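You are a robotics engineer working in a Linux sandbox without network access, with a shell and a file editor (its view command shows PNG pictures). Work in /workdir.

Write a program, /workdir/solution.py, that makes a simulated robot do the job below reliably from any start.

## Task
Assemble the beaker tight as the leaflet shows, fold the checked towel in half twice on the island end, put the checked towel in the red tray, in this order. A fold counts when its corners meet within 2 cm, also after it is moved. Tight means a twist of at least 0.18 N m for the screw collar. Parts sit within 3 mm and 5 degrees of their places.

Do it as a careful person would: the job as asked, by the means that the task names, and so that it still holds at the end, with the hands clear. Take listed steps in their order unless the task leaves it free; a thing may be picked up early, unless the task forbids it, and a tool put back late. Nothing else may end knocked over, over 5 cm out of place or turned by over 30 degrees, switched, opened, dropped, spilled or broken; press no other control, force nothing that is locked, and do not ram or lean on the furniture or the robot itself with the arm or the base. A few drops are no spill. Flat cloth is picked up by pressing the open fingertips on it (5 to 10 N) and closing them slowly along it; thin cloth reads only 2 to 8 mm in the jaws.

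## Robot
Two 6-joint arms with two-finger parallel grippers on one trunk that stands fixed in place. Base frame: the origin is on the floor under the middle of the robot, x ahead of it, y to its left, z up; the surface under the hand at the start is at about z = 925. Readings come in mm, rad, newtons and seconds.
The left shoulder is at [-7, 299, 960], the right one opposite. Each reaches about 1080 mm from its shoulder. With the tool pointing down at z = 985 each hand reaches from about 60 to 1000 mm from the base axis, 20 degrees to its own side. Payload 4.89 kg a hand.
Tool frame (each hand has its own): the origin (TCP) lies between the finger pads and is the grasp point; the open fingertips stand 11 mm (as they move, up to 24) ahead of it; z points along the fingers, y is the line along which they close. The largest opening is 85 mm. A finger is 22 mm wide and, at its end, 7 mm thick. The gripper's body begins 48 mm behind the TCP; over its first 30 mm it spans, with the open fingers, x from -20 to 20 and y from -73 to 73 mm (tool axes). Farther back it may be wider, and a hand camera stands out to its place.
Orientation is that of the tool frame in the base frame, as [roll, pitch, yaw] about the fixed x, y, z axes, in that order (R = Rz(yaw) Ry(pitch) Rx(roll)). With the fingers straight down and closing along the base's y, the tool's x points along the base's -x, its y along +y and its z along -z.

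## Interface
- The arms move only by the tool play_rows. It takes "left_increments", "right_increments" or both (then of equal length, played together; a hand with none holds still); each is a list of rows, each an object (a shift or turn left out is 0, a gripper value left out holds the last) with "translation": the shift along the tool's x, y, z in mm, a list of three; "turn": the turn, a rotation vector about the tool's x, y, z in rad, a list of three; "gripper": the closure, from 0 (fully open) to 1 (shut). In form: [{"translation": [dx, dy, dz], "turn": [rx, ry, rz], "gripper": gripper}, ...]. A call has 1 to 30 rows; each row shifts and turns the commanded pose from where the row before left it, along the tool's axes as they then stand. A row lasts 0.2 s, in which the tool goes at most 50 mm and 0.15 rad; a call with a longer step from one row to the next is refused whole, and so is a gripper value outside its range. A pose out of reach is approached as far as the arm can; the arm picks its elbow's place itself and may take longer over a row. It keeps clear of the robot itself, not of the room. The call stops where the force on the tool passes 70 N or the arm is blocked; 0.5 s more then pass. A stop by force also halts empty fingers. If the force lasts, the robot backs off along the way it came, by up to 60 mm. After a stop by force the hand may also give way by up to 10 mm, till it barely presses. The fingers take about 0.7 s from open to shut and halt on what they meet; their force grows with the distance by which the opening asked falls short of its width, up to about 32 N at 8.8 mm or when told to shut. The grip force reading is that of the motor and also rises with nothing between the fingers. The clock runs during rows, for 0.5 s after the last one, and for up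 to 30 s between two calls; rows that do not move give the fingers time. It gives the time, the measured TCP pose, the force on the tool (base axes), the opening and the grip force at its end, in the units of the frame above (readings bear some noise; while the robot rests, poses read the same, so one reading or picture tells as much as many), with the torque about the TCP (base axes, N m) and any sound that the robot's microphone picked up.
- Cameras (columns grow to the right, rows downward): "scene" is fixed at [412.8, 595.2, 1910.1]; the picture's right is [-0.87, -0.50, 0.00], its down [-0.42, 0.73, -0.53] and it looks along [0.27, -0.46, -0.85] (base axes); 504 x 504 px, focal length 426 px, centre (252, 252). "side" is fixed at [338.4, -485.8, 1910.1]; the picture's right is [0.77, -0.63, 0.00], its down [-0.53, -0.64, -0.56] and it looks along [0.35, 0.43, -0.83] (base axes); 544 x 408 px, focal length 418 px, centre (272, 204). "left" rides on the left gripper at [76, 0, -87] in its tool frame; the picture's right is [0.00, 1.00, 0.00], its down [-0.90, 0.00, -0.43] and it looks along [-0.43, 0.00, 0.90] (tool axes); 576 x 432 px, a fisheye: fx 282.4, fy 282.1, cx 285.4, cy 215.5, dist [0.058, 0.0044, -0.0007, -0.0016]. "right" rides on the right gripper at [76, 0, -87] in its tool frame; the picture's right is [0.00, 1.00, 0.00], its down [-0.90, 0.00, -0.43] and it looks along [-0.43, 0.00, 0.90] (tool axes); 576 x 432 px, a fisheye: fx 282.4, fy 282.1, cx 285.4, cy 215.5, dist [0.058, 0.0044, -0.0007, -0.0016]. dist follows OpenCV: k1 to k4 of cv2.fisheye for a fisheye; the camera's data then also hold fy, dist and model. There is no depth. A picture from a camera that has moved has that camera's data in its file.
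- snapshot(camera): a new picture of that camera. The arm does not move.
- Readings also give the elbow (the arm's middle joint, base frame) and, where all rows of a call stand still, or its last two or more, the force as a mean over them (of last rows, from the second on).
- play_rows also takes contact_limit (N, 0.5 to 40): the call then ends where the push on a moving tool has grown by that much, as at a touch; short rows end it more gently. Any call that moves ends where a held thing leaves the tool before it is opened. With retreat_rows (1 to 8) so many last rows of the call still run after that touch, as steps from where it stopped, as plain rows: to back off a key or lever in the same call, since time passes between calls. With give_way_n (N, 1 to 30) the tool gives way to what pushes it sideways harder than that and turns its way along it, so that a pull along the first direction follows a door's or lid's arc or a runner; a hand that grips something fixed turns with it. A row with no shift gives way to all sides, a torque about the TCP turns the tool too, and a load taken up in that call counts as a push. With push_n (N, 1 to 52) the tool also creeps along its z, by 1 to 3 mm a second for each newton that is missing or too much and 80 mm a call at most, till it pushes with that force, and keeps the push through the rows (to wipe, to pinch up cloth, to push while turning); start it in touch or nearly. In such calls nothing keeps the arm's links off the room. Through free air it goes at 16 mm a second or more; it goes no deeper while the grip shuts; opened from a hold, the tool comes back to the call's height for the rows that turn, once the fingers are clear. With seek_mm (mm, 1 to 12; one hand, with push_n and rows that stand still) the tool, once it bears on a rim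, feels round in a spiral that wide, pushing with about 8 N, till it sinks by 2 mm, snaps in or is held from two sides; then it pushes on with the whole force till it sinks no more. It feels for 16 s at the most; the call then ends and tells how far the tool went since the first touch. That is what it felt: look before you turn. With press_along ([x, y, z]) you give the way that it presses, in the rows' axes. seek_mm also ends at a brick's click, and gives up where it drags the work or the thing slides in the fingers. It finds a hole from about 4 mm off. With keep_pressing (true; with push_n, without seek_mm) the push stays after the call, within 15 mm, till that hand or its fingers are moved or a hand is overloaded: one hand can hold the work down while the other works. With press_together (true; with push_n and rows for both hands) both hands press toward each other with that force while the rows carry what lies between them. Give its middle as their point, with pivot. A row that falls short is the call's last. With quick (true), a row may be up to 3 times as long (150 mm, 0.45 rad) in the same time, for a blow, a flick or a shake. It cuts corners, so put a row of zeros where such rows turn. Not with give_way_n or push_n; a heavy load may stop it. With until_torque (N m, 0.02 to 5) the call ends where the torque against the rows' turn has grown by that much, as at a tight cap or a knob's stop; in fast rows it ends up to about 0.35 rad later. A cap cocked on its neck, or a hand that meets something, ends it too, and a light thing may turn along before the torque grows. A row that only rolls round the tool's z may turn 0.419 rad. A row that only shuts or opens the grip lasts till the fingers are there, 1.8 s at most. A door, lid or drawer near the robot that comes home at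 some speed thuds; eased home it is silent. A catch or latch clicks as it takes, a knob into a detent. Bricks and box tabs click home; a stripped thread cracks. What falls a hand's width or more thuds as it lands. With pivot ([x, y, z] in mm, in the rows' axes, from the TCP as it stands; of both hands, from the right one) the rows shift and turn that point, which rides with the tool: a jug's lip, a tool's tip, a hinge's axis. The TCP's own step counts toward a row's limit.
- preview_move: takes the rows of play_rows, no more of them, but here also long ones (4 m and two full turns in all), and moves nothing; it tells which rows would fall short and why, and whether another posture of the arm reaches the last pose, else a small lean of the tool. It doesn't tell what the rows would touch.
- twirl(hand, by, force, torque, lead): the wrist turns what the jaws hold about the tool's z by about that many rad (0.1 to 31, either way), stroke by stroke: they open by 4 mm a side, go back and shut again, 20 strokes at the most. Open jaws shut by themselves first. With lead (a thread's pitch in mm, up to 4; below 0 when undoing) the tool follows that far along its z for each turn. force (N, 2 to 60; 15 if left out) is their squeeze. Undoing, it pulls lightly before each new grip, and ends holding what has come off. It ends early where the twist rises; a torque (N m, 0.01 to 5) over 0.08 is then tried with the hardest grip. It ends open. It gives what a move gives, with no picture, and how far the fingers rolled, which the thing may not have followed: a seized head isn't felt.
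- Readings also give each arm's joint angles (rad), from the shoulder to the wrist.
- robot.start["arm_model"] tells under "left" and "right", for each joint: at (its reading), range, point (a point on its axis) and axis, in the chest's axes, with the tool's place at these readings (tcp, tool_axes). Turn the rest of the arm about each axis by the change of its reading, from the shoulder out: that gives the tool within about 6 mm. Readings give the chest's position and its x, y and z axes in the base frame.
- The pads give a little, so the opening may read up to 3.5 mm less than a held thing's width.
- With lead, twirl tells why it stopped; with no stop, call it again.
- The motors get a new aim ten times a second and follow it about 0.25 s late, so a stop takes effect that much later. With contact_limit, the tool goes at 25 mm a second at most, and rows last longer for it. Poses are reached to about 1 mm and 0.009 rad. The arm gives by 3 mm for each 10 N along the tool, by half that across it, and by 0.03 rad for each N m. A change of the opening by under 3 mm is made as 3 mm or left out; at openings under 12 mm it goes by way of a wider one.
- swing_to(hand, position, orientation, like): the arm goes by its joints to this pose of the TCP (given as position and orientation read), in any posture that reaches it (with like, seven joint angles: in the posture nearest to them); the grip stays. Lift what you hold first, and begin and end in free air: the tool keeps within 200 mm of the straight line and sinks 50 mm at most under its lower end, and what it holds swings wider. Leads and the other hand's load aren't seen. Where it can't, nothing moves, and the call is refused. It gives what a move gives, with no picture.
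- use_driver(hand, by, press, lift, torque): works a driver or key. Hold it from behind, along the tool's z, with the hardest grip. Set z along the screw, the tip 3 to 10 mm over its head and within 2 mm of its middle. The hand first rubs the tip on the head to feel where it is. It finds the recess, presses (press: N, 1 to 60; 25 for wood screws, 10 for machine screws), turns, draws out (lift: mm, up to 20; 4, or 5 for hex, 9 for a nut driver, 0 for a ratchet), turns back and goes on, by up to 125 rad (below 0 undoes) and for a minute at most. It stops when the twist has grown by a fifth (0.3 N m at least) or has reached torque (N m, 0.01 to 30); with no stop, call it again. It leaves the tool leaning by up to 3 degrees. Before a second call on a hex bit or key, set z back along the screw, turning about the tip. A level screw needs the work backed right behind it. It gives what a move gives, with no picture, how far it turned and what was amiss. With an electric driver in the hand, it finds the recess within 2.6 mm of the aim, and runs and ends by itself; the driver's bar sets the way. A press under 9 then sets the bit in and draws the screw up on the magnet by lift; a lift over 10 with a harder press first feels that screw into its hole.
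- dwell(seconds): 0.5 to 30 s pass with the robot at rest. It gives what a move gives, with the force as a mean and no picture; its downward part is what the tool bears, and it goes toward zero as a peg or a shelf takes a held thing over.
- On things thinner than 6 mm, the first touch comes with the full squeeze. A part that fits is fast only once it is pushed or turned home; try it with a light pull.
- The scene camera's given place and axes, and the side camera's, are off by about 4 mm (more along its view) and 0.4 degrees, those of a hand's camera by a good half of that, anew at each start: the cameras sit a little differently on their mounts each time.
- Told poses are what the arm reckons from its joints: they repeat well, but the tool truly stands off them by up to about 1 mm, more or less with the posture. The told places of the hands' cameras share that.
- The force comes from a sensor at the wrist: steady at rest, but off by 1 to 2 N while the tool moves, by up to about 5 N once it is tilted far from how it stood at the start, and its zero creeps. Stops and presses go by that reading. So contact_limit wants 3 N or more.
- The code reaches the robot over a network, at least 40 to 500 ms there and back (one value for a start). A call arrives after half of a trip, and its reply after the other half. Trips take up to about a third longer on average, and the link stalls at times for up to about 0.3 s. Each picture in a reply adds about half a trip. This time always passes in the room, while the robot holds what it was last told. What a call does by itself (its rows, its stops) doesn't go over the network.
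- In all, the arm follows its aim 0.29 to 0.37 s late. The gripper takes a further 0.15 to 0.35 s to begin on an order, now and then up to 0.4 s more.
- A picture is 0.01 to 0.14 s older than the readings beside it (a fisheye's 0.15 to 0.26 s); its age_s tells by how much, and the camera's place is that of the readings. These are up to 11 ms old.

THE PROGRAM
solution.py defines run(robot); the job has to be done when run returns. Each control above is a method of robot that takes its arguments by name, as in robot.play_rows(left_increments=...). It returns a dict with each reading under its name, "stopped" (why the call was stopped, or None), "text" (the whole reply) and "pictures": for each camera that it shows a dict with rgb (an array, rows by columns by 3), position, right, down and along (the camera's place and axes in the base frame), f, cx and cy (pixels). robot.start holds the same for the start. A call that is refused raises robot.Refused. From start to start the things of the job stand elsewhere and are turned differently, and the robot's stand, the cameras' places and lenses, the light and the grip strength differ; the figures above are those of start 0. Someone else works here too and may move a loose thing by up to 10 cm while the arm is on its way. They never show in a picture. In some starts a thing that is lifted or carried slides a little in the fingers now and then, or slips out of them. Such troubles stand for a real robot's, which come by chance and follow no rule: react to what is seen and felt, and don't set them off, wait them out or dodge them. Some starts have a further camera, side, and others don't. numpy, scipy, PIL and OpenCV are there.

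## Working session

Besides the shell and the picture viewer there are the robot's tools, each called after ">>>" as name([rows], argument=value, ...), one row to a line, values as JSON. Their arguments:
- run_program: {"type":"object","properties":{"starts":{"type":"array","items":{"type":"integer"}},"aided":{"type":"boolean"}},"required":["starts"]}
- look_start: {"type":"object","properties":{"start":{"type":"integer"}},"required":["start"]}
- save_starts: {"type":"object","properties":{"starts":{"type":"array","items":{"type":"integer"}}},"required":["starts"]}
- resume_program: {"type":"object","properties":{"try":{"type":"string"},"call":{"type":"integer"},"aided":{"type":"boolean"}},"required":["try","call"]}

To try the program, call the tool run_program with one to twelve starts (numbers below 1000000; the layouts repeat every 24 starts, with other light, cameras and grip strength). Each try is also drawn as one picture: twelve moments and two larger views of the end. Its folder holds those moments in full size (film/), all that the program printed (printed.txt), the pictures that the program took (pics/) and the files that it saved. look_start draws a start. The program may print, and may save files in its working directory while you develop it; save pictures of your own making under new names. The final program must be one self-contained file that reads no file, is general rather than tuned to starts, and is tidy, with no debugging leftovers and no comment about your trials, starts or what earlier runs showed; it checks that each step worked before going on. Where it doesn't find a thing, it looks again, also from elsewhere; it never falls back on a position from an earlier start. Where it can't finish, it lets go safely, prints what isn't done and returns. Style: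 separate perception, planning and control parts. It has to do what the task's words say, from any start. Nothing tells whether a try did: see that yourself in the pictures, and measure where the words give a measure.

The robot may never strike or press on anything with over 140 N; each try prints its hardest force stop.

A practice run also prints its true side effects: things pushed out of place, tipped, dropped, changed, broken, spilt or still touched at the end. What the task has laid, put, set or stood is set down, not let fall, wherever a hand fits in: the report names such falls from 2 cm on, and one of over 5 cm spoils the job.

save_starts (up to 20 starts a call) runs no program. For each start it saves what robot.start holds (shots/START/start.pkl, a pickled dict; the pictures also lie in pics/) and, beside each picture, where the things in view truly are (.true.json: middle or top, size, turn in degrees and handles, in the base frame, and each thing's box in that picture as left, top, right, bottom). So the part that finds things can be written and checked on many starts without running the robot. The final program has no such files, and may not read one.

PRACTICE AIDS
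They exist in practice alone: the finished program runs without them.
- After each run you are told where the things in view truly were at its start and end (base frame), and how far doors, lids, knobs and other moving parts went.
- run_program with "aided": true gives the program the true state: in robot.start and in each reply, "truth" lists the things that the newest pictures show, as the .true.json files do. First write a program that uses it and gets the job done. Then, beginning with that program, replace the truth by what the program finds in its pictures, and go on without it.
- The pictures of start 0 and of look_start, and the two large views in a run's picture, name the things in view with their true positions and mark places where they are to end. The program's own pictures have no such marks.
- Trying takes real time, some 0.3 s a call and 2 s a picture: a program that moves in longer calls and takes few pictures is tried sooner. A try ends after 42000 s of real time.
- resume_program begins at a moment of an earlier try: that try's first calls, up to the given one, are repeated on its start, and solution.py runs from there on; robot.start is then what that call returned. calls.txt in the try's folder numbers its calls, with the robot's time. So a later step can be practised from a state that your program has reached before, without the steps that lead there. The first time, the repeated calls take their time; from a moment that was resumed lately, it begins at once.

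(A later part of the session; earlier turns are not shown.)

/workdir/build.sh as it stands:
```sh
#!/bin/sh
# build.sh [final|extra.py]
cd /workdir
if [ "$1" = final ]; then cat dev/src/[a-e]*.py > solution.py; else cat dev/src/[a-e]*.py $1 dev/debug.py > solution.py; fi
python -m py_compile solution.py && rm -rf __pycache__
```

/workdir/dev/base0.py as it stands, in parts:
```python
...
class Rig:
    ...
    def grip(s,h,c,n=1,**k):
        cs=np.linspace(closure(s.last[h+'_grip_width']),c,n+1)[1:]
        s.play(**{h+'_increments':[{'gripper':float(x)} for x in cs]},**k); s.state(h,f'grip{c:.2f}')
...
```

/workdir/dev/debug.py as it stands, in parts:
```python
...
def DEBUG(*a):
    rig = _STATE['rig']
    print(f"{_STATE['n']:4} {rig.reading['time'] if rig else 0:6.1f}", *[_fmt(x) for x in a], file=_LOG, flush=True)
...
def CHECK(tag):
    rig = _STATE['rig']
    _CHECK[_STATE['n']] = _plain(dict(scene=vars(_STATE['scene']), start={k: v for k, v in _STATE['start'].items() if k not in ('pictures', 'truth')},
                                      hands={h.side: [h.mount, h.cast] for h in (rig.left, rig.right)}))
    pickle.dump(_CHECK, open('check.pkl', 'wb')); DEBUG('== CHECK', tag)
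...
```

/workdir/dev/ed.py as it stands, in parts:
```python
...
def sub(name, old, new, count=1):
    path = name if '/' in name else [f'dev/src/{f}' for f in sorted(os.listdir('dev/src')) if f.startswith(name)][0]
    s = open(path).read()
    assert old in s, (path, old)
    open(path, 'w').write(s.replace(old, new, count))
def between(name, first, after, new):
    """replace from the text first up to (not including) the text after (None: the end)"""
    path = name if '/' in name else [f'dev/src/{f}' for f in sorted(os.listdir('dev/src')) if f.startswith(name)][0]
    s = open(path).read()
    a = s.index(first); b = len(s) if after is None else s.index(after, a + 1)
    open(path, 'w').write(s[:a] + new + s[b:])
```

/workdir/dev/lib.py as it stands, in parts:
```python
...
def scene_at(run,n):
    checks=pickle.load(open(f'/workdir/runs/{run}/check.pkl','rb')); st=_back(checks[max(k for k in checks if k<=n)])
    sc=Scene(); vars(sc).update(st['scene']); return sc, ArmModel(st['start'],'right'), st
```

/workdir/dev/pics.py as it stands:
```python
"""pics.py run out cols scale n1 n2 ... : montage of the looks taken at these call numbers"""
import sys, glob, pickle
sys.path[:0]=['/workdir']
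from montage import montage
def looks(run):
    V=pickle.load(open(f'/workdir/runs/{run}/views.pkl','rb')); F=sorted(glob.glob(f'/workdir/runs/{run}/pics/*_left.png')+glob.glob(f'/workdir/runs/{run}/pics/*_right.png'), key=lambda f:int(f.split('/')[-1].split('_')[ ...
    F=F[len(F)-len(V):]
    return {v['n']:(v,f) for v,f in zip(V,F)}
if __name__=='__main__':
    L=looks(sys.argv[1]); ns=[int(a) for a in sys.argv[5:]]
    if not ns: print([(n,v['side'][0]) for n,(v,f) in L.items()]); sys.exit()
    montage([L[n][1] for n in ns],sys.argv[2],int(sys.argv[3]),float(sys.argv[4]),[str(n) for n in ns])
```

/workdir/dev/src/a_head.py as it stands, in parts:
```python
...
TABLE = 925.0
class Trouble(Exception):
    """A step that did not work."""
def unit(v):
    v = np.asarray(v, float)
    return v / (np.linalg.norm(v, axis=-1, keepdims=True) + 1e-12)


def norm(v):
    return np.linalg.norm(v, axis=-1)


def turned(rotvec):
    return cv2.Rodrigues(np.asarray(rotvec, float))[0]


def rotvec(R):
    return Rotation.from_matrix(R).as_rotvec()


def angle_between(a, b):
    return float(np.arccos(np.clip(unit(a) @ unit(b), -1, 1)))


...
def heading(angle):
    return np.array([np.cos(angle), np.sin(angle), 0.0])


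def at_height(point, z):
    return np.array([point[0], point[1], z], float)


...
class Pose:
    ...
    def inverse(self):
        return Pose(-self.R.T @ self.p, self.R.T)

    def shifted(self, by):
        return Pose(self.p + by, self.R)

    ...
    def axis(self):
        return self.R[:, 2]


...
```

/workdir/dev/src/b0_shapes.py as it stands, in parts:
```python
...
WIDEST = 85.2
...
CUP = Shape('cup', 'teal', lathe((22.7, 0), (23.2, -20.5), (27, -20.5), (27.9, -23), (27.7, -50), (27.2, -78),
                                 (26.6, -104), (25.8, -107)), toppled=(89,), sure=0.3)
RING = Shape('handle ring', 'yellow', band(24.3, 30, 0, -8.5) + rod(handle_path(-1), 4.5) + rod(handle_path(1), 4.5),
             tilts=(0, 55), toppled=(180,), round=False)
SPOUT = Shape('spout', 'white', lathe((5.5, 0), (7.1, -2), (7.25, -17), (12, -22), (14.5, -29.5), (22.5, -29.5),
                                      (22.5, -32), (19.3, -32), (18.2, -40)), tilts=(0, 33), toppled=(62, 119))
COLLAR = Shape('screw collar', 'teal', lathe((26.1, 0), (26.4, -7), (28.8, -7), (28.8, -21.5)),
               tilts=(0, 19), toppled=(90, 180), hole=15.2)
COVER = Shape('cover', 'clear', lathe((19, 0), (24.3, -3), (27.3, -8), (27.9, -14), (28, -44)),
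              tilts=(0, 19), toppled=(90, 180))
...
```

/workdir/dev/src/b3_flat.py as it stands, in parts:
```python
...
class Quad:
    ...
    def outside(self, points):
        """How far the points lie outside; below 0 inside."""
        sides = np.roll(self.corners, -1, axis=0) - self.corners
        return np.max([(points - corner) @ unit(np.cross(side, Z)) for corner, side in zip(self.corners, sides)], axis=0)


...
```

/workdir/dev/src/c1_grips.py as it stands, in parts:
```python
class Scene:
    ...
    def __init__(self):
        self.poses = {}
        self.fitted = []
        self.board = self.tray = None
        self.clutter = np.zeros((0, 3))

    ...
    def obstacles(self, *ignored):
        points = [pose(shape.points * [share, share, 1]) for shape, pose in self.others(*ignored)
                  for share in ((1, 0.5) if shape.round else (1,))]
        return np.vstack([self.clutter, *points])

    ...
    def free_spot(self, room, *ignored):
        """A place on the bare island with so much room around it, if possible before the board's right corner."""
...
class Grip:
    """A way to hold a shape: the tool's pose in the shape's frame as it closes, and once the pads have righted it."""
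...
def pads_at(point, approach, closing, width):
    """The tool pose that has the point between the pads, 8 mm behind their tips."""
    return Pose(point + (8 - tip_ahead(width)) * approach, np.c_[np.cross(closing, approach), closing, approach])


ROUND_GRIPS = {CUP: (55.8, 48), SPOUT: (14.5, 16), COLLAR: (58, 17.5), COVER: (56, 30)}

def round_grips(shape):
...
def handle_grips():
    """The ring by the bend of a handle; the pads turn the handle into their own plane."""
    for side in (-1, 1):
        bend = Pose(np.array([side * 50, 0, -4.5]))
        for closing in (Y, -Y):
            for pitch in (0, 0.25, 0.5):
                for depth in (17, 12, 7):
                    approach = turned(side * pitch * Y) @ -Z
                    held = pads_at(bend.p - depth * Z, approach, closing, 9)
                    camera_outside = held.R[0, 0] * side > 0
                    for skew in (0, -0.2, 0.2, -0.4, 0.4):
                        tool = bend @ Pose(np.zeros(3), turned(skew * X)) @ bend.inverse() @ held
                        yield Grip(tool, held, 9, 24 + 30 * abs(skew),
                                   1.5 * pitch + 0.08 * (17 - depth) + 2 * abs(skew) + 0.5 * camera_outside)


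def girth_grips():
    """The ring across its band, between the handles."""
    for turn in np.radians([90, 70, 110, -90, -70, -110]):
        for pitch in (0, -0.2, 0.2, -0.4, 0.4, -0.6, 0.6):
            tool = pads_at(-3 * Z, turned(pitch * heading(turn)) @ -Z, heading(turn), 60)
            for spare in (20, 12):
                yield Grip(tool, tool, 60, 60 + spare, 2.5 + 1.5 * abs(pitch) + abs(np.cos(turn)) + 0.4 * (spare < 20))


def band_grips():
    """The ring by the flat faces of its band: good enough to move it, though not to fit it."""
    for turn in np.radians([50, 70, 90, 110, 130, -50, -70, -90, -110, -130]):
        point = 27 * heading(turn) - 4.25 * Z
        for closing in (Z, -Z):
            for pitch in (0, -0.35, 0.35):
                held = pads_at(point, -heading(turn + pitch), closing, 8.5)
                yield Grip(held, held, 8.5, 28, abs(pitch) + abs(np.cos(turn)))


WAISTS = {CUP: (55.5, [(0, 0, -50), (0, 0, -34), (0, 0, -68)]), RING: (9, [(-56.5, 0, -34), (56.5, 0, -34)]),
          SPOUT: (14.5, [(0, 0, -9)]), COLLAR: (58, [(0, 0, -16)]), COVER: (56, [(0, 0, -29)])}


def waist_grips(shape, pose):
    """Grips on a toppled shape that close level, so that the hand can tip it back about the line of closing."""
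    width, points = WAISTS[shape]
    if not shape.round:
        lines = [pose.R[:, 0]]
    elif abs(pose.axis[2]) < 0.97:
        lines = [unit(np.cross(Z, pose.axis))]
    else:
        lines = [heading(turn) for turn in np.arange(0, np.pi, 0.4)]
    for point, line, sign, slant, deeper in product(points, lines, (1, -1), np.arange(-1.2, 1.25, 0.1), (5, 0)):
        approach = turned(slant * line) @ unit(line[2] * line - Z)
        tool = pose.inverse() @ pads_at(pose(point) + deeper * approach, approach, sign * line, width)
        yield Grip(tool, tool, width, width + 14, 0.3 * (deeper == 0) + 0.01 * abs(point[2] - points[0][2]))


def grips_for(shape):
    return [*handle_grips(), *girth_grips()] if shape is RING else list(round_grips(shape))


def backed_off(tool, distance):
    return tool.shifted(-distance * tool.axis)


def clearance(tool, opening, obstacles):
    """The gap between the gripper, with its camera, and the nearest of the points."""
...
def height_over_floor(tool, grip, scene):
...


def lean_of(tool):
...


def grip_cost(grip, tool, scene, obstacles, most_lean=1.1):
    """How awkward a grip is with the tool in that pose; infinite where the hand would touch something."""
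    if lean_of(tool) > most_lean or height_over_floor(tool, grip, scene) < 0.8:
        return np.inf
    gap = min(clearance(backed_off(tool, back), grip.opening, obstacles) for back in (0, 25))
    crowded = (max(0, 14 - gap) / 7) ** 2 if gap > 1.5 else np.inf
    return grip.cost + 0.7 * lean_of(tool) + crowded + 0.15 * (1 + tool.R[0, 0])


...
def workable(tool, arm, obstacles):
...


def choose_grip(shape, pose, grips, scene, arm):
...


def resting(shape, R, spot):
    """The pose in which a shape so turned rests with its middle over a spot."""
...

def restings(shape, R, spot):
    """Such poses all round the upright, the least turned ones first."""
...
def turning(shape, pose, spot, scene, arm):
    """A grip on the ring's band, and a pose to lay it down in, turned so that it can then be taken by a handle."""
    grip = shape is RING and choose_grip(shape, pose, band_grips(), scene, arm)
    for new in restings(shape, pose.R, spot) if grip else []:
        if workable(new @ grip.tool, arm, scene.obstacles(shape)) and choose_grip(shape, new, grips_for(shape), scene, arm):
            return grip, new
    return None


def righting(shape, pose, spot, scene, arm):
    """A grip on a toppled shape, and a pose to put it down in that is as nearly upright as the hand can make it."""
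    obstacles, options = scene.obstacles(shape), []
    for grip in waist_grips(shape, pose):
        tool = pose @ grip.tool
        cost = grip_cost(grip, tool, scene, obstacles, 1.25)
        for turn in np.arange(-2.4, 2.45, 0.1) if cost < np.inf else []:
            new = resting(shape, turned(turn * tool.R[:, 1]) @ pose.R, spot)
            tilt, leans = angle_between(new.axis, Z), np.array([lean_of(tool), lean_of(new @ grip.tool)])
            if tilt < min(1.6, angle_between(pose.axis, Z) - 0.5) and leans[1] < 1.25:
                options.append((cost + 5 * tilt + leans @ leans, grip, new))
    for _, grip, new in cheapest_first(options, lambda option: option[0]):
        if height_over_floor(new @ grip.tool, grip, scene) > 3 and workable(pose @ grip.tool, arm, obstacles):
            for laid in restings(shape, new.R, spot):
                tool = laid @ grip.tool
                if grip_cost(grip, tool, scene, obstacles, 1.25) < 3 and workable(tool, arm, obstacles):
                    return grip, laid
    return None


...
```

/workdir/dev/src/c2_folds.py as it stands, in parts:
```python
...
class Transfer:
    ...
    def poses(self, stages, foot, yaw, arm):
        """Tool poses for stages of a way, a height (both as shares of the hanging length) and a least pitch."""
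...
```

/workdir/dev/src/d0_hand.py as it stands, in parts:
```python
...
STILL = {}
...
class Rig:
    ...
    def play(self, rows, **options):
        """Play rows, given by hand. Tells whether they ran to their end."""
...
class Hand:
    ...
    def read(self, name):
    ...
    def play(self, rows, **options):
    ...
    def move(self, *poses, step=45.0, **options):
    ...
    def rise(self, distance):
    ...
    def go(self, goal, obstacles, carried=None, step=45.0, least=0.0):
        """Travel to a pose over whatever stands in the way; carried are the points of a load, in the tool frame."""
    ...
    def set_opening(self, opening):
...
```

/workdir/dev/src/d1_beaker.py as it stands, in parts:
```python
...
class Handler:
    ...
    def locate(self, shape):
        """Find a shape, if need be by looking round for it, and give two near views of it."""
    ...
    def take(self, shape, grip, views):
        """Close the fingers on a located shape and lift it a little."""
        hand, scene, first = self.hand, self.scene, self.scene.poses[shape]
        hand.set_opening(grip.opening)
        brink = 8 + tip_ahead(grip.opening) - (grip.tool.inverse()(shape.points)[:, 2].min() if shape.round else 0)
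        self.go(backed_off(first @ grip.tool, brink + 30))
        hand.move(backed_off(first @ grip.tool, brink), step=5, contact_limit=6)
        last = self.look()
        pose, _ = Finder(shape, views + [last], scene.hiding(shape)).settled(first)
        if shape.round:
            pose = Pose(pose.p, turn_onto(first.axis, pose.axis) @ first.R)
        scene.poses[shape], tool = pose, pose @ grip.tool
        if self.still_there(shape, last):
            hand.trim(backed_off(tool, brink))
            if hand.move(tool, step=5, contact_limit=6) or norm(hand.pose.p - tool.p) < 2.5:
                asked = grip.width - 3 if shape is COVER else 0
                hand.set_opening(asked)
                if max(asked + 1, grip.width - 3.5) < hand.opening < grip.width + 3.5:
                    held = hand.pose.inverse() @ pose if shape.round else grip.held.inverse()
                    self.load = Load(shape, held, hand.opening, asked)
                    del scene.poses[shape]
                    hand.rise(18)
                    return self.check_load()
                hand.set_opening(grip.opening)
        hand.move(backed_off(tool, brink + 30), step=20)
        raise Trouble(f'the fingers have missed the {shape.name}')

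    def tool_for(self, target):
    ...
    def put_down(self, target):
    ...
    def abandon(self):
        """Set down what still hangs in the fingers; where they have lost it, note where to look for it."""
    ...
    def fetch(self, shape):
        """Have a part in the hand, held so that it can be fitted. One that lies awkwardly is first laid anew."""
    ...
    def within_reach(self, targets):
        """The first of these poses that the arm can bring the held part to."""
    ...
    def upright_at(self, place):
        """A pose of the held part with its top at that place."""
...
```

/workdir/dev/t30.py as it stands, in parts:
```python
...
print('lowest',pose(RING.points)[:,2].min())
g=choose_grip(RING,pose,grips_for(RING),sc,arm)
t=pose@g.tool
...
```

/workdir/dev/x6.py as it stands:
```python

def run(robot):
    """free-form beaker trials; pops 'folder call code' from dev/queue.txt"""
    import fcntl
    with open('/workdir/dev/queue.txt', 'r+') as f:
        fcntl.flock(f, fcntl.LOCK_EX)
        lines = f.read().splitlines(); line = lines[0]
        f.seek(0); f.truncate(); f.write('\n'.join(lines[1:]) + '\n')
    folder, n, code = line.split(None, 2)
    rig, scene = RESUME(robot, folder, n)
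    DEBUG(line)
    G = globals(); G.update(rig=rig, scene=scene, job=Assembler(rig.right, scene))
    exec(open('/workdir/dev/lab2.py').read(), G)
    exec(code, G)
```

View /workdir/v/a.png

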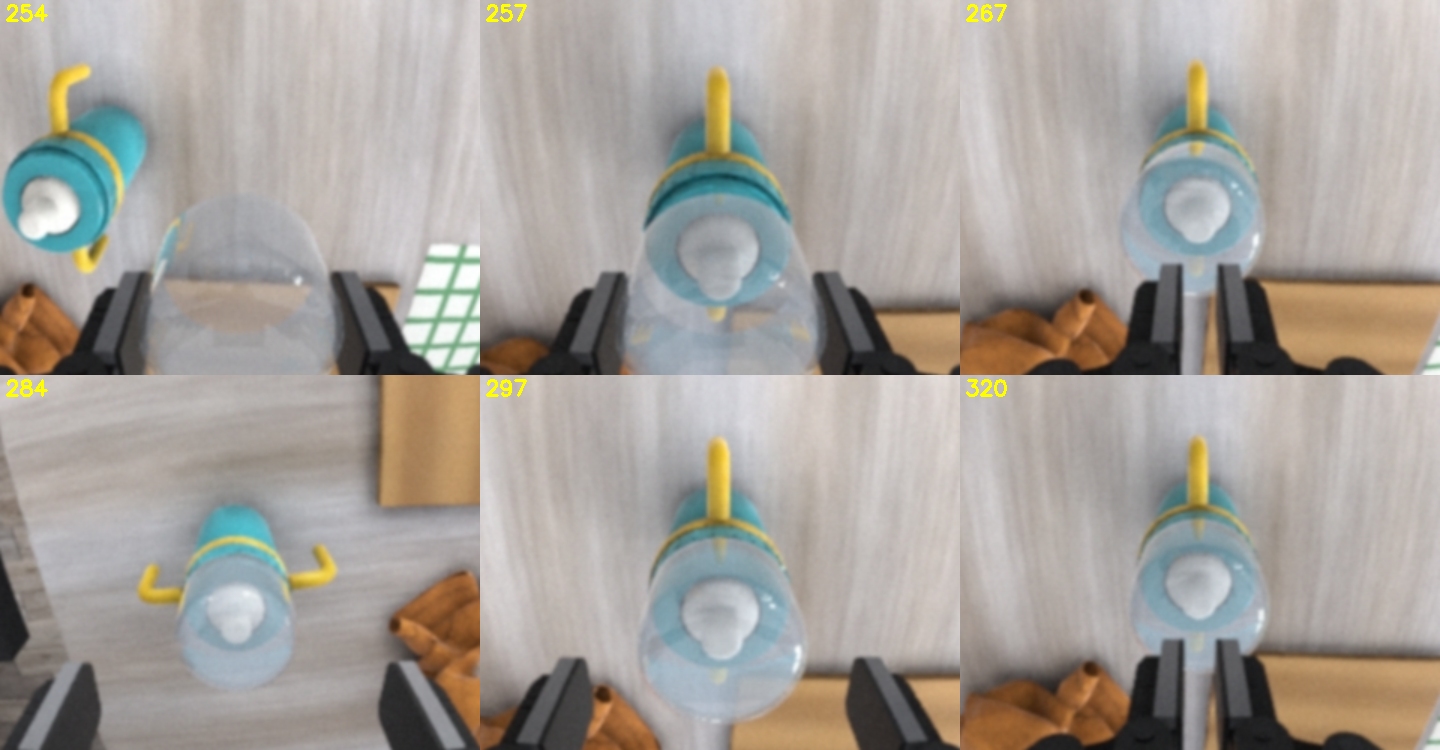

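```bash
cd /workdir && ls runs/061_start4; for r in runs/061_start* runs/055_start*; do n=$(grep "heard: snap" $r/log.txt | head -1 | awk '{print $1}'); [ -n "$n" ] && echo $r $n $(sed -n "$((n-9)),$((n+1))p" $r/calls.txt | awk '{printf "%s%.1f ", substr($4,1,1), $2-p; p=$2}'); done
```

```text
calls.txt
check.pkl
film
film.png
log.txt
pics
printed.txt
solution.py
views.pkl
runs/061_start4 326 p654.3 p2.0 p1.3 s0.4 p1.6 p1.4 p1.5 p2.5 p2.6 p2.6 p2.7
runs/061_start6 295 p512.2 p1.6 p1.7 p0.9 s0.2 p1.2 p1.1 p1.1 p2.0 p2.4 p2.3
runs/061_start8 330 p599.4 p1.6 p1.9 p1.0 s0.2 p1.3 p1.2 p1.2 p2.0 p2.4 p2.4
runs/055_start10 290 p485.7 p1.7 p1.8 p0.9 s0.1 p1.2 p1.1 p1.0 p2.0 p2.3 p2.3
runs/055_start11 268 p475.5 p2.0 p1.0 s0.2 p1.3 p1.2 p1.2 p2.0 p2.4 p2.4 p2.4
runs/055_start3 345 p609.9 p2.0 p1.0 s0.2 p1.3 p1.2 p1.2 p2.2 p2.4 p2.4 p2.3
runs/055_start5 284 p515.1 p1.9 p1.1 s0.1 p1.4 p1.3 p1.3 p1.8 p2.4 p2.5 p2.5
```

```bash
cd /workdir
cat dev/ed.py; cat > dev/t31.py <<'EOF'
"""planner coverage on random toppled poses: t31.py shape tilt count"""
exec(open('/workdir/dev/lib.py').read())
from collections import Counter
shape=globals()[sys.argv[1]]; tilt=np.radians(float(sys.argv[2])); N=int(sys.argv[3])
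rng=np.random.default_rng(1); C=Counter(); fails=[]; T=[]
scenes=[scene_at(r,n) for r,n in (('061_start4',47),('061_start6',45),('061_start8',47),('061_start9',45))]
while sum(C.values())<N:
    sc,arm,st=scenes[rng.integers(4)]
    sc.poses.pop(shape,None)
    b=sc.board
    spot=at_height(b.centre+[rng.uniform(-250,250),rng.uniform(-180,180),0],0)
    R=turned(rng.uniform(-np.pi,np.pi)*Z)@turned(tilt*X)
    pose=resting(shape,R,at_height(spot,TABLE)); P=pose(shape.points); out=b.outside(P)
    if out.min()<2:
        if out.max()>0: continue
        pose=pose.shifted(12*Z); P=pose(shape.points)
    if norm(P[:,None]-sc.obstacles()).min()<8: continue
    if any(norm((p(s.middle)-pose(shape.middle))[:2])<45 for s,p in sc.poses.items()): continue
    t0=time.time(); free=sc.free_spot(130,shape)
    if choose_grip(shape,pose,grips_for(shape),sc,arm): k='direct'
    elif turning(shape,pose,free,sc,arm): k='turning'
    else:
        plan=righting(shape,pose,free,sc,arm)
        k='none' if not plan else 'right%3d'%(10*round(np.degrees(angle_between(plan[1].axis,Z))/10))
    T.append(time.time()-t0); C[k]+=1
    if k=='none':
        near=sorted((round(norm((p(s.middle)-pose(shape.middle))[:2])),s.name) for s,p in sc.poses.items())[:2]
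        fails.append((pose(shape.middle).round(),pose.axis.round(1),round(norm(P[:,None]-sc.clutter).min()),near))
print(sys.argv[1:],sorted(C.items()),'time max %.1f'%max(T))
for f in fails[:int(sys.argv[4]) if len(sys.argv)>4 else 0]: print('   ',*f)
EOF
(python dev/t31.py RING 57 60 12 & python dev/t31.py RING 180 30 5; wait; python dev/t31.py SPOUT 62 30 5 & python dev/t31.py SPOUT 119 30 5; wait; python dev/t31.py CUP 89 30 8 & python dev/t31.py COLLAR 180 20 4; wait)
```

```text
import os; os.chdir('/workdir')
def sub(name, old, new, count=1):
    path = name if '/' in name else [f'dev/src/{f}' for f in sorted(os.listdir('dev/src')) if f.startswith(name)][0]
    s = open(path).read()
    assert old in s, (path, old)
    open(path, 'w').write(s.replace(old, new, count))
def between(name, first, after, new):
    """replace from the text first up to (not including) the text after (None: the end)"""
    path = name if '/' in name else [f'dev/src/{f}' for f in sorted(os.listdir('dev/src')) if f.startswith(name)][0]
    s = open(path).read()
    a = s.index(first); b = len(s) if after is None else s.index(after, a + 1)
    open(path, 'w').write(s[:a] + new + s[b:])
['RING', '57', '60', '12'] [('direct', 37), ('none', 1), ('turning', 22)] time max 0.6
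    [1007. -334.  942.] [-0.6  0.6  0.5] 206 [(131, 'post'), (240, 'spout')]
['RING', '180', '30', '5'] [('right 70', 18), ('right 80', 9), ('right 90', 3)] time max 2.2
['SPOUT', '119', '30', '5'] [('none', 22), ('right 50', 7), ('right 70', 1)] time max 0.1
    [ 931. -551.  940.] [ 0.3  0.8 -0.5] 188 [(174, 'post'), (198, 'cover')]
    [ 731. -593.  940.] [ 0.9  0.  -0.5] 11 [(93, 'cover'), (176, 'screw collar')]
    [747. -98. 940.] [ 0.2  0.8 -0.5] 329 [(212, 'post'), (250, 'cover')]
    [1007. -334.  940.] [-0.6  0.7 -0.5] 243 [(131, 'post'), (188, 'handle ring')]
    [ 448. -268.  940.] [-0.2 -0.8 -0.5] 220 [(131, 'cup'), (151, 'screw collar')]
['SPOUT', '62', '30', '5'] [('direct', 23), ('none', 2), ('right  0', 3), ('right 20', 2)] time max 7.5
    [ 890. -375.  950.] [0.8 0.3 0.5] 266 [(52, 'handle ring'), (92, 'post')]
    [1003. -325.  950.] [0.9 0.1 0.5] 244 [(127, 'post'), (179, 'handle ring')]
['COLLAR', '180', '20', '4'] [('right 70', 14), ('right 80', 1), ('right 90', 5)] time max 3.0
['CUP', '89', '30', '8'] [('right  0', 27), ('right 30', 1), ('right 50', 2)] time max 17.3
```

```bash
cd /workdir && cat > /tmp/e.py <<'EOF'
import sys; sys.path.insert(0,'/workdir/dev')
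from ed import *
between('c1','def band_grips():','def grips_for(shape):','''def band_grips():
    """The ring by the flat faces of its band: good enough to move it, though not to fit it."""
    turns = np.radians([50, 70, 90, 110, 130, -50, -70, -90, -110, -130])
    for turn, closing, pitch, skew in product(turns, (Z, -Z), (0, -0.35, 0.35), (0, -0.2, 0.2, -0.4, 0.4)):
        point = 27 * heading(turn) - 4.25 * Z
        held = pads_at(point, -heading(turn + pitch), closing, 8.5)
        yield Grip(skewed(held, point, skew * np.cross(Z, heading(turn))), held, 8.5, 28,
                   abs(pitch) + abs(np.cos(turn)) + 4 * abs(skew))


# Where a toppled shape can be gripped: its width there, the place, and what speaks against it.
WAISTS = {CUP: [(55.5, -50 * Z, 0), (55.5, -34 * Z, 0.2), (55.5, -68 * Z, 0.2)],
          RING: [(9, side * 56.5 * X - 34 * Z, 0) for side in (-1, 1)],
          SPOUT: [(14.5, -9 * Z, 0), (45, -31 * Z, 0.5)], COLLAR: [(58, -16 * Z, 0)], COVER: [(56, -29 * Z, 0)]}


def waist_grips(shape, pose):
    """Grips on a toppled shape that close level, so that the hand can tip it back about the line of closing."""
    if not shape.round:
        lines = [pose.R[:, 0]]
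    elif abs(pose.axis[2]) < 0.97:
        lines = [unit(np.cross(Z, pose.axis))]
    else:
        lines = [heading(turn) for turn in np.arange(0, np.pi, 0.4)]
    slants = np.arange(-1.2, 1.25, 0.1)
    for (width, point, cost), line, sign, slant, deeper in product(WAISTS[shape], lines, (1, -1), slants, (5, 0)):
        approach = turned(slant * line) @ unit(line[2] * line - Z)
        tool = pose.inverse() @ pads_at(pose(point) + deeper * approach, approach, sign * line, width)
        if min(clearance(backed_off(tool, back), width + 14, shape.points) for back in (0, 15)) > 2.5:
            yield Grip(tool, tool, width, width + 14, cost + 0.3 * (deeper == 0))


''')
sub('c1','''ROUND_GRIPS = {''','''def skewed(tool, point, turn):
    return Pose(point, turned(turn)) @ Pose(-point) @ tool


ROUND_GRIPS = {''')
between('c1','''        bend = Pose(np.array([side * 50''','def girth_grips','''        bend = np.array([side * 50, 0, -4.5])
        for closing, pitch, depth in product((Y, -Y), (0, 0.25, 0.5), (17, 12, 7)):
            held = pads_at(bend - depth * Z, turned(side * pitch * Y) @ -Z, closing, 9)
            camera_outside = held.R[0, 0] * side > 0
            for skew in (0, -0.2, 0.2, -0.4, 0.4):
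                yield Grip(skewed(held, bend, skew * X), held, 9, 24 + 30 * abs(skew),
                           1.5 * pitch + 0.08 * (17 - depth) + 2 * abs(skew) + 0.5 * camera_outside)


''')
sub('c1','''    """How awkward a grip is with the tool in that pose; infinite where the hand would touch something."""
    if lean_of(tool) > most_lean or height_over_floor(tool, grip, scene) < 0.8:
        return np.inf
''','''    """How awkward a grip is with the tool in that pose; infinite where it would touch something or keeps missing."""
    misses = sum(norm(miss.p - tool.p) < 15 and norm(rotvec(miss.R.T @ tool.R)) < 0.35 for miss in scene.misses)
    if misses > 1 or lean_of(tool) > most_lean or height_over_floor(tool, grip, scene) < 0.8:
        return np.inf
''')
sub('c1','''crowded + 0.15 * (1 + tool.R[0, 0])''','''crowded + 0.15 * (1 + tool.R[0, 0]) + 2 * misses''')
sub('c1','''        self.fitted = []
''','''        self.fitted, self.misses = [], []
''')
sub('c1','if workable(new @ grip.tool, arm, scene.obstacles(shape)) and','if workable(new @ grip.held, arm, scene.obstacles(shape)) and')
sub('d1','''                hand.set_opening(grip.opening)
        hand.move(backed_off(tool, brink + 30), step=20)
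''','''                hand.set_opening(grip.opening)
        scene.misses.append(tool)
        hand.move(backed_off(tool, brink + 30), step=20)
''')
EOF
python /tmp/e.py && python dev/t30.py 2>&1 | tail -3; sed -i 's/^g=choose_grip(RING,pose,grips_for(RING),sc,arm)/g=turning(RING,pose,sc.free_spot(130),sc,arm)[0]/' dev/t30.py; python dev/t30.py | sed -n 10,14p;  (python dev/t31.py RING 57 60 12 & python dev/t31.py RING 180 30 5; wait; python dev/t31.py SPOUT 62 30 5 & python dev/t31.py SPOUT 119 30 8; wait; python dev/t31.py CUP 89 20 8 & python dev/t31.py COLLAR 90 20 4; wait)
```

```text
    t=pose@g.tool
           ^^^^^^
AttributeError: 'NoneType' object has no attribute 'tool'
8.5 28 1.4427876096865395 [ 886.1  -244.82  982.68] [[ 0.66 -0.74  0.11]
 [-0.51 -0.56 -0.65]
 [ 0.54  0.37 -0.75]] 41.172276738284154 25.282971712934796
[-27.43  32.7   -1.07] [[ 0.77  0.13  0.63]
 [ 0.64 -0.15 -0.75]
['RING', '57', '60', '12'] [('direct', 37), ('turning', 23)] time max 0.8
['RING', '180', '30', '5'] [('right 70', 18), ('right 80', 9), ('right 90', 3)] time max 2.2
['SPOUT', '119', '30', '8'] [('none', 6), ('right 30', 12), ('right 40', 6), ('right 50', 2), ('right 60', 1), ('right 80', 3)] time max 3.6
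    [ 731. -593.  940.] [ 0.9  0.  -0.5] 11 [(93, 'cover'), (176, 'screw collar')]
    [ 799. -442.  940.] [ 0.8 -0.4 -0.5] 26 [(107, 'cover'), (118, 'handle ring')]
    [ 890. -375.  940.] [ 0.8  0.3 -0.5] 267 [(52, 'handle ring'), (92, 'post')]
    [ 629. -352.  952.] [ 0.7  0.5 -0.5] 66 [(62, 'screw collar'), (168, 'handle ring')]
    [ 694. -557.  940.] [-0.9  0.2 -0.5] 29 [(72, 'cover'), (128, 'screw collar')]
    [1003. -325.  940.] [ 0.9  0.1 -0.5] 244 [(127, 'post'), (179, 'handle ring')]
['SPOUT', '62', '30', '5'] [('direct', 23), ('none', 2), ('right  0', 2), ('right 20', 3)] time max 4.8
    [ 890. -375.  950.] [0.8 0.3 0.5] 266 [(52, 'handle ring'), (92, 'post')]
    [1003. -325.  950.] [0.9 0.1 0.5] 244 [(127, 'post'), (179, 'handle ring')]
['COLLAR', '90', '20', '4'] [('none', 3), ('right 30', 16), ('right 50', 1)] time max 2.8
    [ 799. -442.  954.] [ 0.9 -0.5  0. ] 16 [(107, 'cover'), (118, 'handle ring')]
    [ 715. -412.  954.] [ 0.7 -0.7  0. ] 21 [(73, 'cover'), (178, 'handle ring')]
    [ 741. -208.  966.] [ 0.1 -1.   0. ] 236 [(66, 'cover'), (83, 'post')]
['CUP', '89', '20', '8'] [('right  0', 18), ('right 50', 2)] time max 14.0
```

```bash
cd /workdir && cat > /tmp/e.py <<'EOF'
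import sys; sys.path.insert(0,'/workdir/dev')
from ed import *
sub('c1','''    """A grip on a toppled shape, and a pose to put it down in that is as nearly upright as the hand can make it."""''',
'''    """A grip on a toppled shape, and a pose to put it down in: as nearly upright as can be, or else just as it lies."""''')
sub('c1','''            if tilt < min(1.6, angle_between(pose.axis, Z) - 0.5) and leans[1] < 1.25:
                options.append((cost + 5 * tilt + leans @ leans, grip, new))
''','''            better = tilt < min(1.6, angle_between(pose.axis, Z) - 0.5)
            if leans[1] < 1.25 and (better or abs(turn) < 0.05):
                options.append((cost + (5 * tilt if better else 20) + leans @ leans, grip, new))
''')
EOF
python /tmp/e.py; python dev/t31.py SPOUT 119 30 8; for s in 6 4; do grep CHECK runs/061_start$s/log.txt | head -5; done
cat > dev/t32.py <<'EOF'
exec(open('/workdir/dev/lib.py').read())
for run,n in (('061_start6',45),('061_start4',47)):
  scene,arm,st=scene_at(run,n)
  for shape,tilts in ((SPOUT,(100,110,119)),(RING,(120,130,140)),(COLLAR,(80,90,100))):
    pose=scene.poses[shape]; obst=scene.obstacles(shape); spot=scene.free_spot(130); print(run,shape.name,pose.p,spot)
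    for tilt in tilts:
        opts=[]
        for g in waist_grips(shape, pose):
            tool = pose @ g.tool
            if grip_cost(g, tool, scene, obst, 1.25) < 3:
                for turn in np.arange(-2.4, 2.4, 0.1):
                    R = turned(turn * tool.R[:, 1]) @ pose.R
                    if abs(np.degrees(angle_between(R[:, 2], Z)) - tilt) < 3: opts.append((max(lean_of(tool), lean_of(Pose(X, R) @ g.tool)), g, R))
        for lean, g, R in sorted(opts, key=lambda o: o[0]):
            if workable(pose @ g.tool, arm, obst):
                ts = [t.shifted(25 * Z) for t in restings(shape, R, spot)]
                ts = [t for t in ts if grip_cost(g, t @ g.tool, scene, obst, 1.3) < 4 and workable(t @ g.tool, arm, obst)]
                if ts: print('  ',tilt,'ok',np.degrees(lean),g.width); break
        else: print('  ',tilt,'no',len(opts))
EOF
python dev/t32.py
```

```text
['SPOUT', '119', '30', '8'] [('none', 6), ('right 30', 12), ('right 40', 6), ('right 50', 2), ('right 60', 1), ('right 80', 3)] time max 4.0
    [ 731. -593.  940.] [ 0.9  0.  -0.5] 11 [(93, 'cover'), (176, 'screw collar')]
    [ 799. -442.  940.] [ 0.8 -0.4 -0.5] 26 [(107, 'cover'), (118, 'handle ring')]
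    [ 890. -375.  940.] [ 0.8  0.3 -0.5] 267 [(52, 'handle ring'), (92, 'post')]
    [ 629. -352.  952.] [ 0.7  0.5 -0.5] 66 [(62, 'screw collar'), (168, 'handle ring')]
    [ 694. -557.  940.] [-0.9  0.2 -0.5] 29 [(72, 'cover'), (128, 'screw collar')]
    [1003. -325.  940.] [ 0.9  0.1 -0.5] 244 [(127, 'post'), (179, 'handle ring')]
  17   26.5 == CHECK survey 
  45   75.6 == CHECK stand_cup_aside 
  85  147.0 == CHECK fit handle ring
 124  208.4 == CHECK fit spout
 168  284.7 == CHECK fit screw collar
  17   29.4 == CHECK survey 
  47   94.8 == CHECK stand_cup_aside 
  99  199.5 == CHECK fit handle ring
 137  269.0 == CHECK fit spout
 178  350.6 == CHECK fit screw collar
061_start6 spout [ 725.05 -324.31  974.38] [ 441.26 -374.31  925.  ]
   100 ok 68.75493541574342 14.5
   110 no 344
   119 no 344
061_start6 handle ring [ 861.82 -330.19  980.78] [ 441.26 -374.31  925.  ]
   120 no 0
   130 no 0
   140 no 0
061_start6 screw collar [ 574.09 -513.5   957.5 ] [ 441.26 -374.31  925.  ]
   80 no 0
   90 no 0
   100 no 0
061_start4 spout [ 750.84 -205.05  972.87] [ 485.1  -213.32  925.  ]
   100 ok 68.75493541574342 14.5
   110 no 348
   119 no 348
061_start4 handle ring [ 889.15 -361.69  980.13] [ 485.1  -213.32  925.  ]
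   120 no 2
   130 no 2
   140 no 1
061_start4 screw collar [ 624.35 -342.35  954.78] [ 485.1  -213.32  925.  ]
   80 no 0
   90 no 0
   100 no 0
```

```bash
cd /workdir && cat > dev/lab2.py <<'EOF'
hand = rig.right
scene.misses = getattr(scene, 'misses', [])
def retry(f, *a, n=4):
    for k in range(n):
        try: return f(*a)
        except Trouble as e:
            DEBUG('  retry:', e)
            if k == n - 1: raise
def topple(shape, tilt, height, grips=None, about=1):
    """practice only: lay a part down at that tilt (the righting, backwards) and let it go from that height"""
    views = job.locate(shape); pose = scene.poses[shape]; obst = scene.obstacles(shape); opts = []; spot = scene.free_spot(130, shape)
    for g in grips or waist_grips(shape, pose):
        tool = pose @ g.tool
        if grip_cost(g, tool, scene, obst, 1.25) < 4 and g.tool.R[:, 1] @ g.held.R[:, 1] > 0.999:
            for turn in np.arange(-2.4, 2.4, 0.1):
                R = turned(turn * tool.R[:, about]) @ pose.R
                if abs(np.degrees(angle_between(R[:, 2], Z)) - tilt) < 3: opts.append((max(lean_of(tool), lean_of(Pose(X, R) @ g.tool)), g, R))
    for lean, g, R in sorted(opts, key=lambda o: o[0]):
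        if lean < 1.3 and workable(pose @ g.tool, hand.arm, obst):
            ts = [t.shifted(height * Z) for t in restings(shape, R, spot)]
            ts = [t for t in ts if grip_cost(g, t @ g.tool, scene, obst, 1.3) < 5 and workable(t @ g.tool, hand.arm, obst)]
            if ts: break
    else: raise Trouble('no toppling')
    job.take(shape, g, views); job.go(job.tool_for(ts[0]), 25)
    hand.set_opening(min(WIDEST, g.width + 26)); hand.play([STILL] * 6); hand.move(backed_off(hand.pose, 40)); hand.rise(60)
    job.load = None; scene.poses[shape] = resting(shape, np.eye(3), spot)
    CHECK('toppled ' + shape.name)
def safe(f, *a):
    try: f(*a)
    except Exception as e:
        DEBUG('FAILED', repr(e)); DEBUG(traceback.format_exc()[-400:]); job.abandon()
def trial(shape, *a):
    home = scene.poses[shape]
    topple(shape, *a)
    back(shape, home)
def back(shape, home):
    retry(job.fetch, shape, n=2)
    DEBUG('RECOVERED', shape)
    job.put_down(job.upright_at(home.p)); CHECK('home')
def ring_trial():
    home = scene.poses[RING]
    job.fetch(RING)
    job.put_down(job.within_reach(t for t in restings(RING, turned(0.95 * X), scene.free_spot(130)) if height_over_floor(job.tool_for(t), Grip(0, 0, 9, 25, 0), scene) > 2))
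    topple(RING, 140, 8, list(band_grips()), 0)
    back(RING, home)
EOF
cat > dev/queue.txt <<'EOF'
061_start6 45 safe(trial, SPOUT, 100, 25); safe(trial, COLLAR, 88, 25, list(round_grips(COLLAR))); safe(ring_trial)
EOF
./build.sh dev/x6.py
```

```text
(no output)
```

>>> resume_program(try="061_start6", call=45, aided=true)

```text
start 6: the program ran to its end; ended at 468 s after 208 calls; force stops 0; side effects: none; picture: runs/062_start6/film.png
truly, at the start (base frame, mm): beaker cup middle [556.0, -352.0, 990.0], turned 47.0 degrees; handle ring middle [859.0, -332.0, 958.0], turned 60.0 degrees; spout middle [725.0, -323.0, 957.0], turned -177.0 degrees; screw collar middle [575.0, -513.0, 948.0], turned -137.0 degrees; spout cover middle [739.0, -499.0, 959.0], turned -88.0 degrees; checked towel middle [700.0, -87.0, 926.0], its own corners [[551.0, 118.0, 926.0], [550.0, -294.0, 926.0], [850.0, -294.0, 926.0], [848.0, 117.0, 926.0]], 100% lying open; island end top [640.0, -212.0, 925.0], turned -90.0 degrees; tray top [694.0, 249.0, 929.0], turned -97.0 degrees; drying board middle [708.0, -422.0, 957.0], turned -90.0 degrees; orange t-shirt middle [661.0, -689.0, 955.0], its own corners (two of the hem, then the upper outer ends) [[629.0, -700.0, 934.0], [655.0, -707.0, 926.0], [719.0, -775.0, 926.0], [634.0, -589.0, 927.0]], the middle of its top edge [705.0, -672.0, 927.0], 21% lying open
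truly, at the end (base frame, mm): beaker cup middle [426.0, -539.0, 978.0], turned 47.0 degrees; handle ring middle [441.0, -382.0, 941.0], turned 57.0 degrees; spout middle [724.0, -325.0, 957.0], turned 180.0 degrees; screw collar middle [574.0, -514.0, 948.0], turned -93.0 degrees; spout cover middle [739.0, -499.0, 959.0], turned -88.0 degrees; checked towel middle [700.0, -87.0, 926.0], its own corners [[551.0, 118.0, 926.0], [550.0, -294.0, 926.0], [850.0, -294.0, 926.0], [848.0, 117.0, 926.0]], 100% lying open; island end top [640.0, -212.0, 925.0], turned -90.0 degrees; tray top [694.0, 249.0, 929.0], turned -97.0 degrees; drying board middle [708.0, -422.0, 957.0], turned -90.0 degrees; orange t-shirt middle [661.0, -689.0, 955.0], its own corners (two of the hem, then the upper outer ends) [[629.0, -700.0, 934.0], [655.0, -707.0, 926.0], [719.0, -775.0, 926.0], [634.0, -589.0, 927.0]], the middle of its top edge [705.0, -672.0, 927.0], 21% lying open; red tray middle [694.0, 249.0, 942.0], turned -97.0 degrees
truly, parts that move: cordless lamp button slides from 0 (shut) to 3 (open) mm: -0 at the start, -0 to -0 on the way, -0 at the end
```

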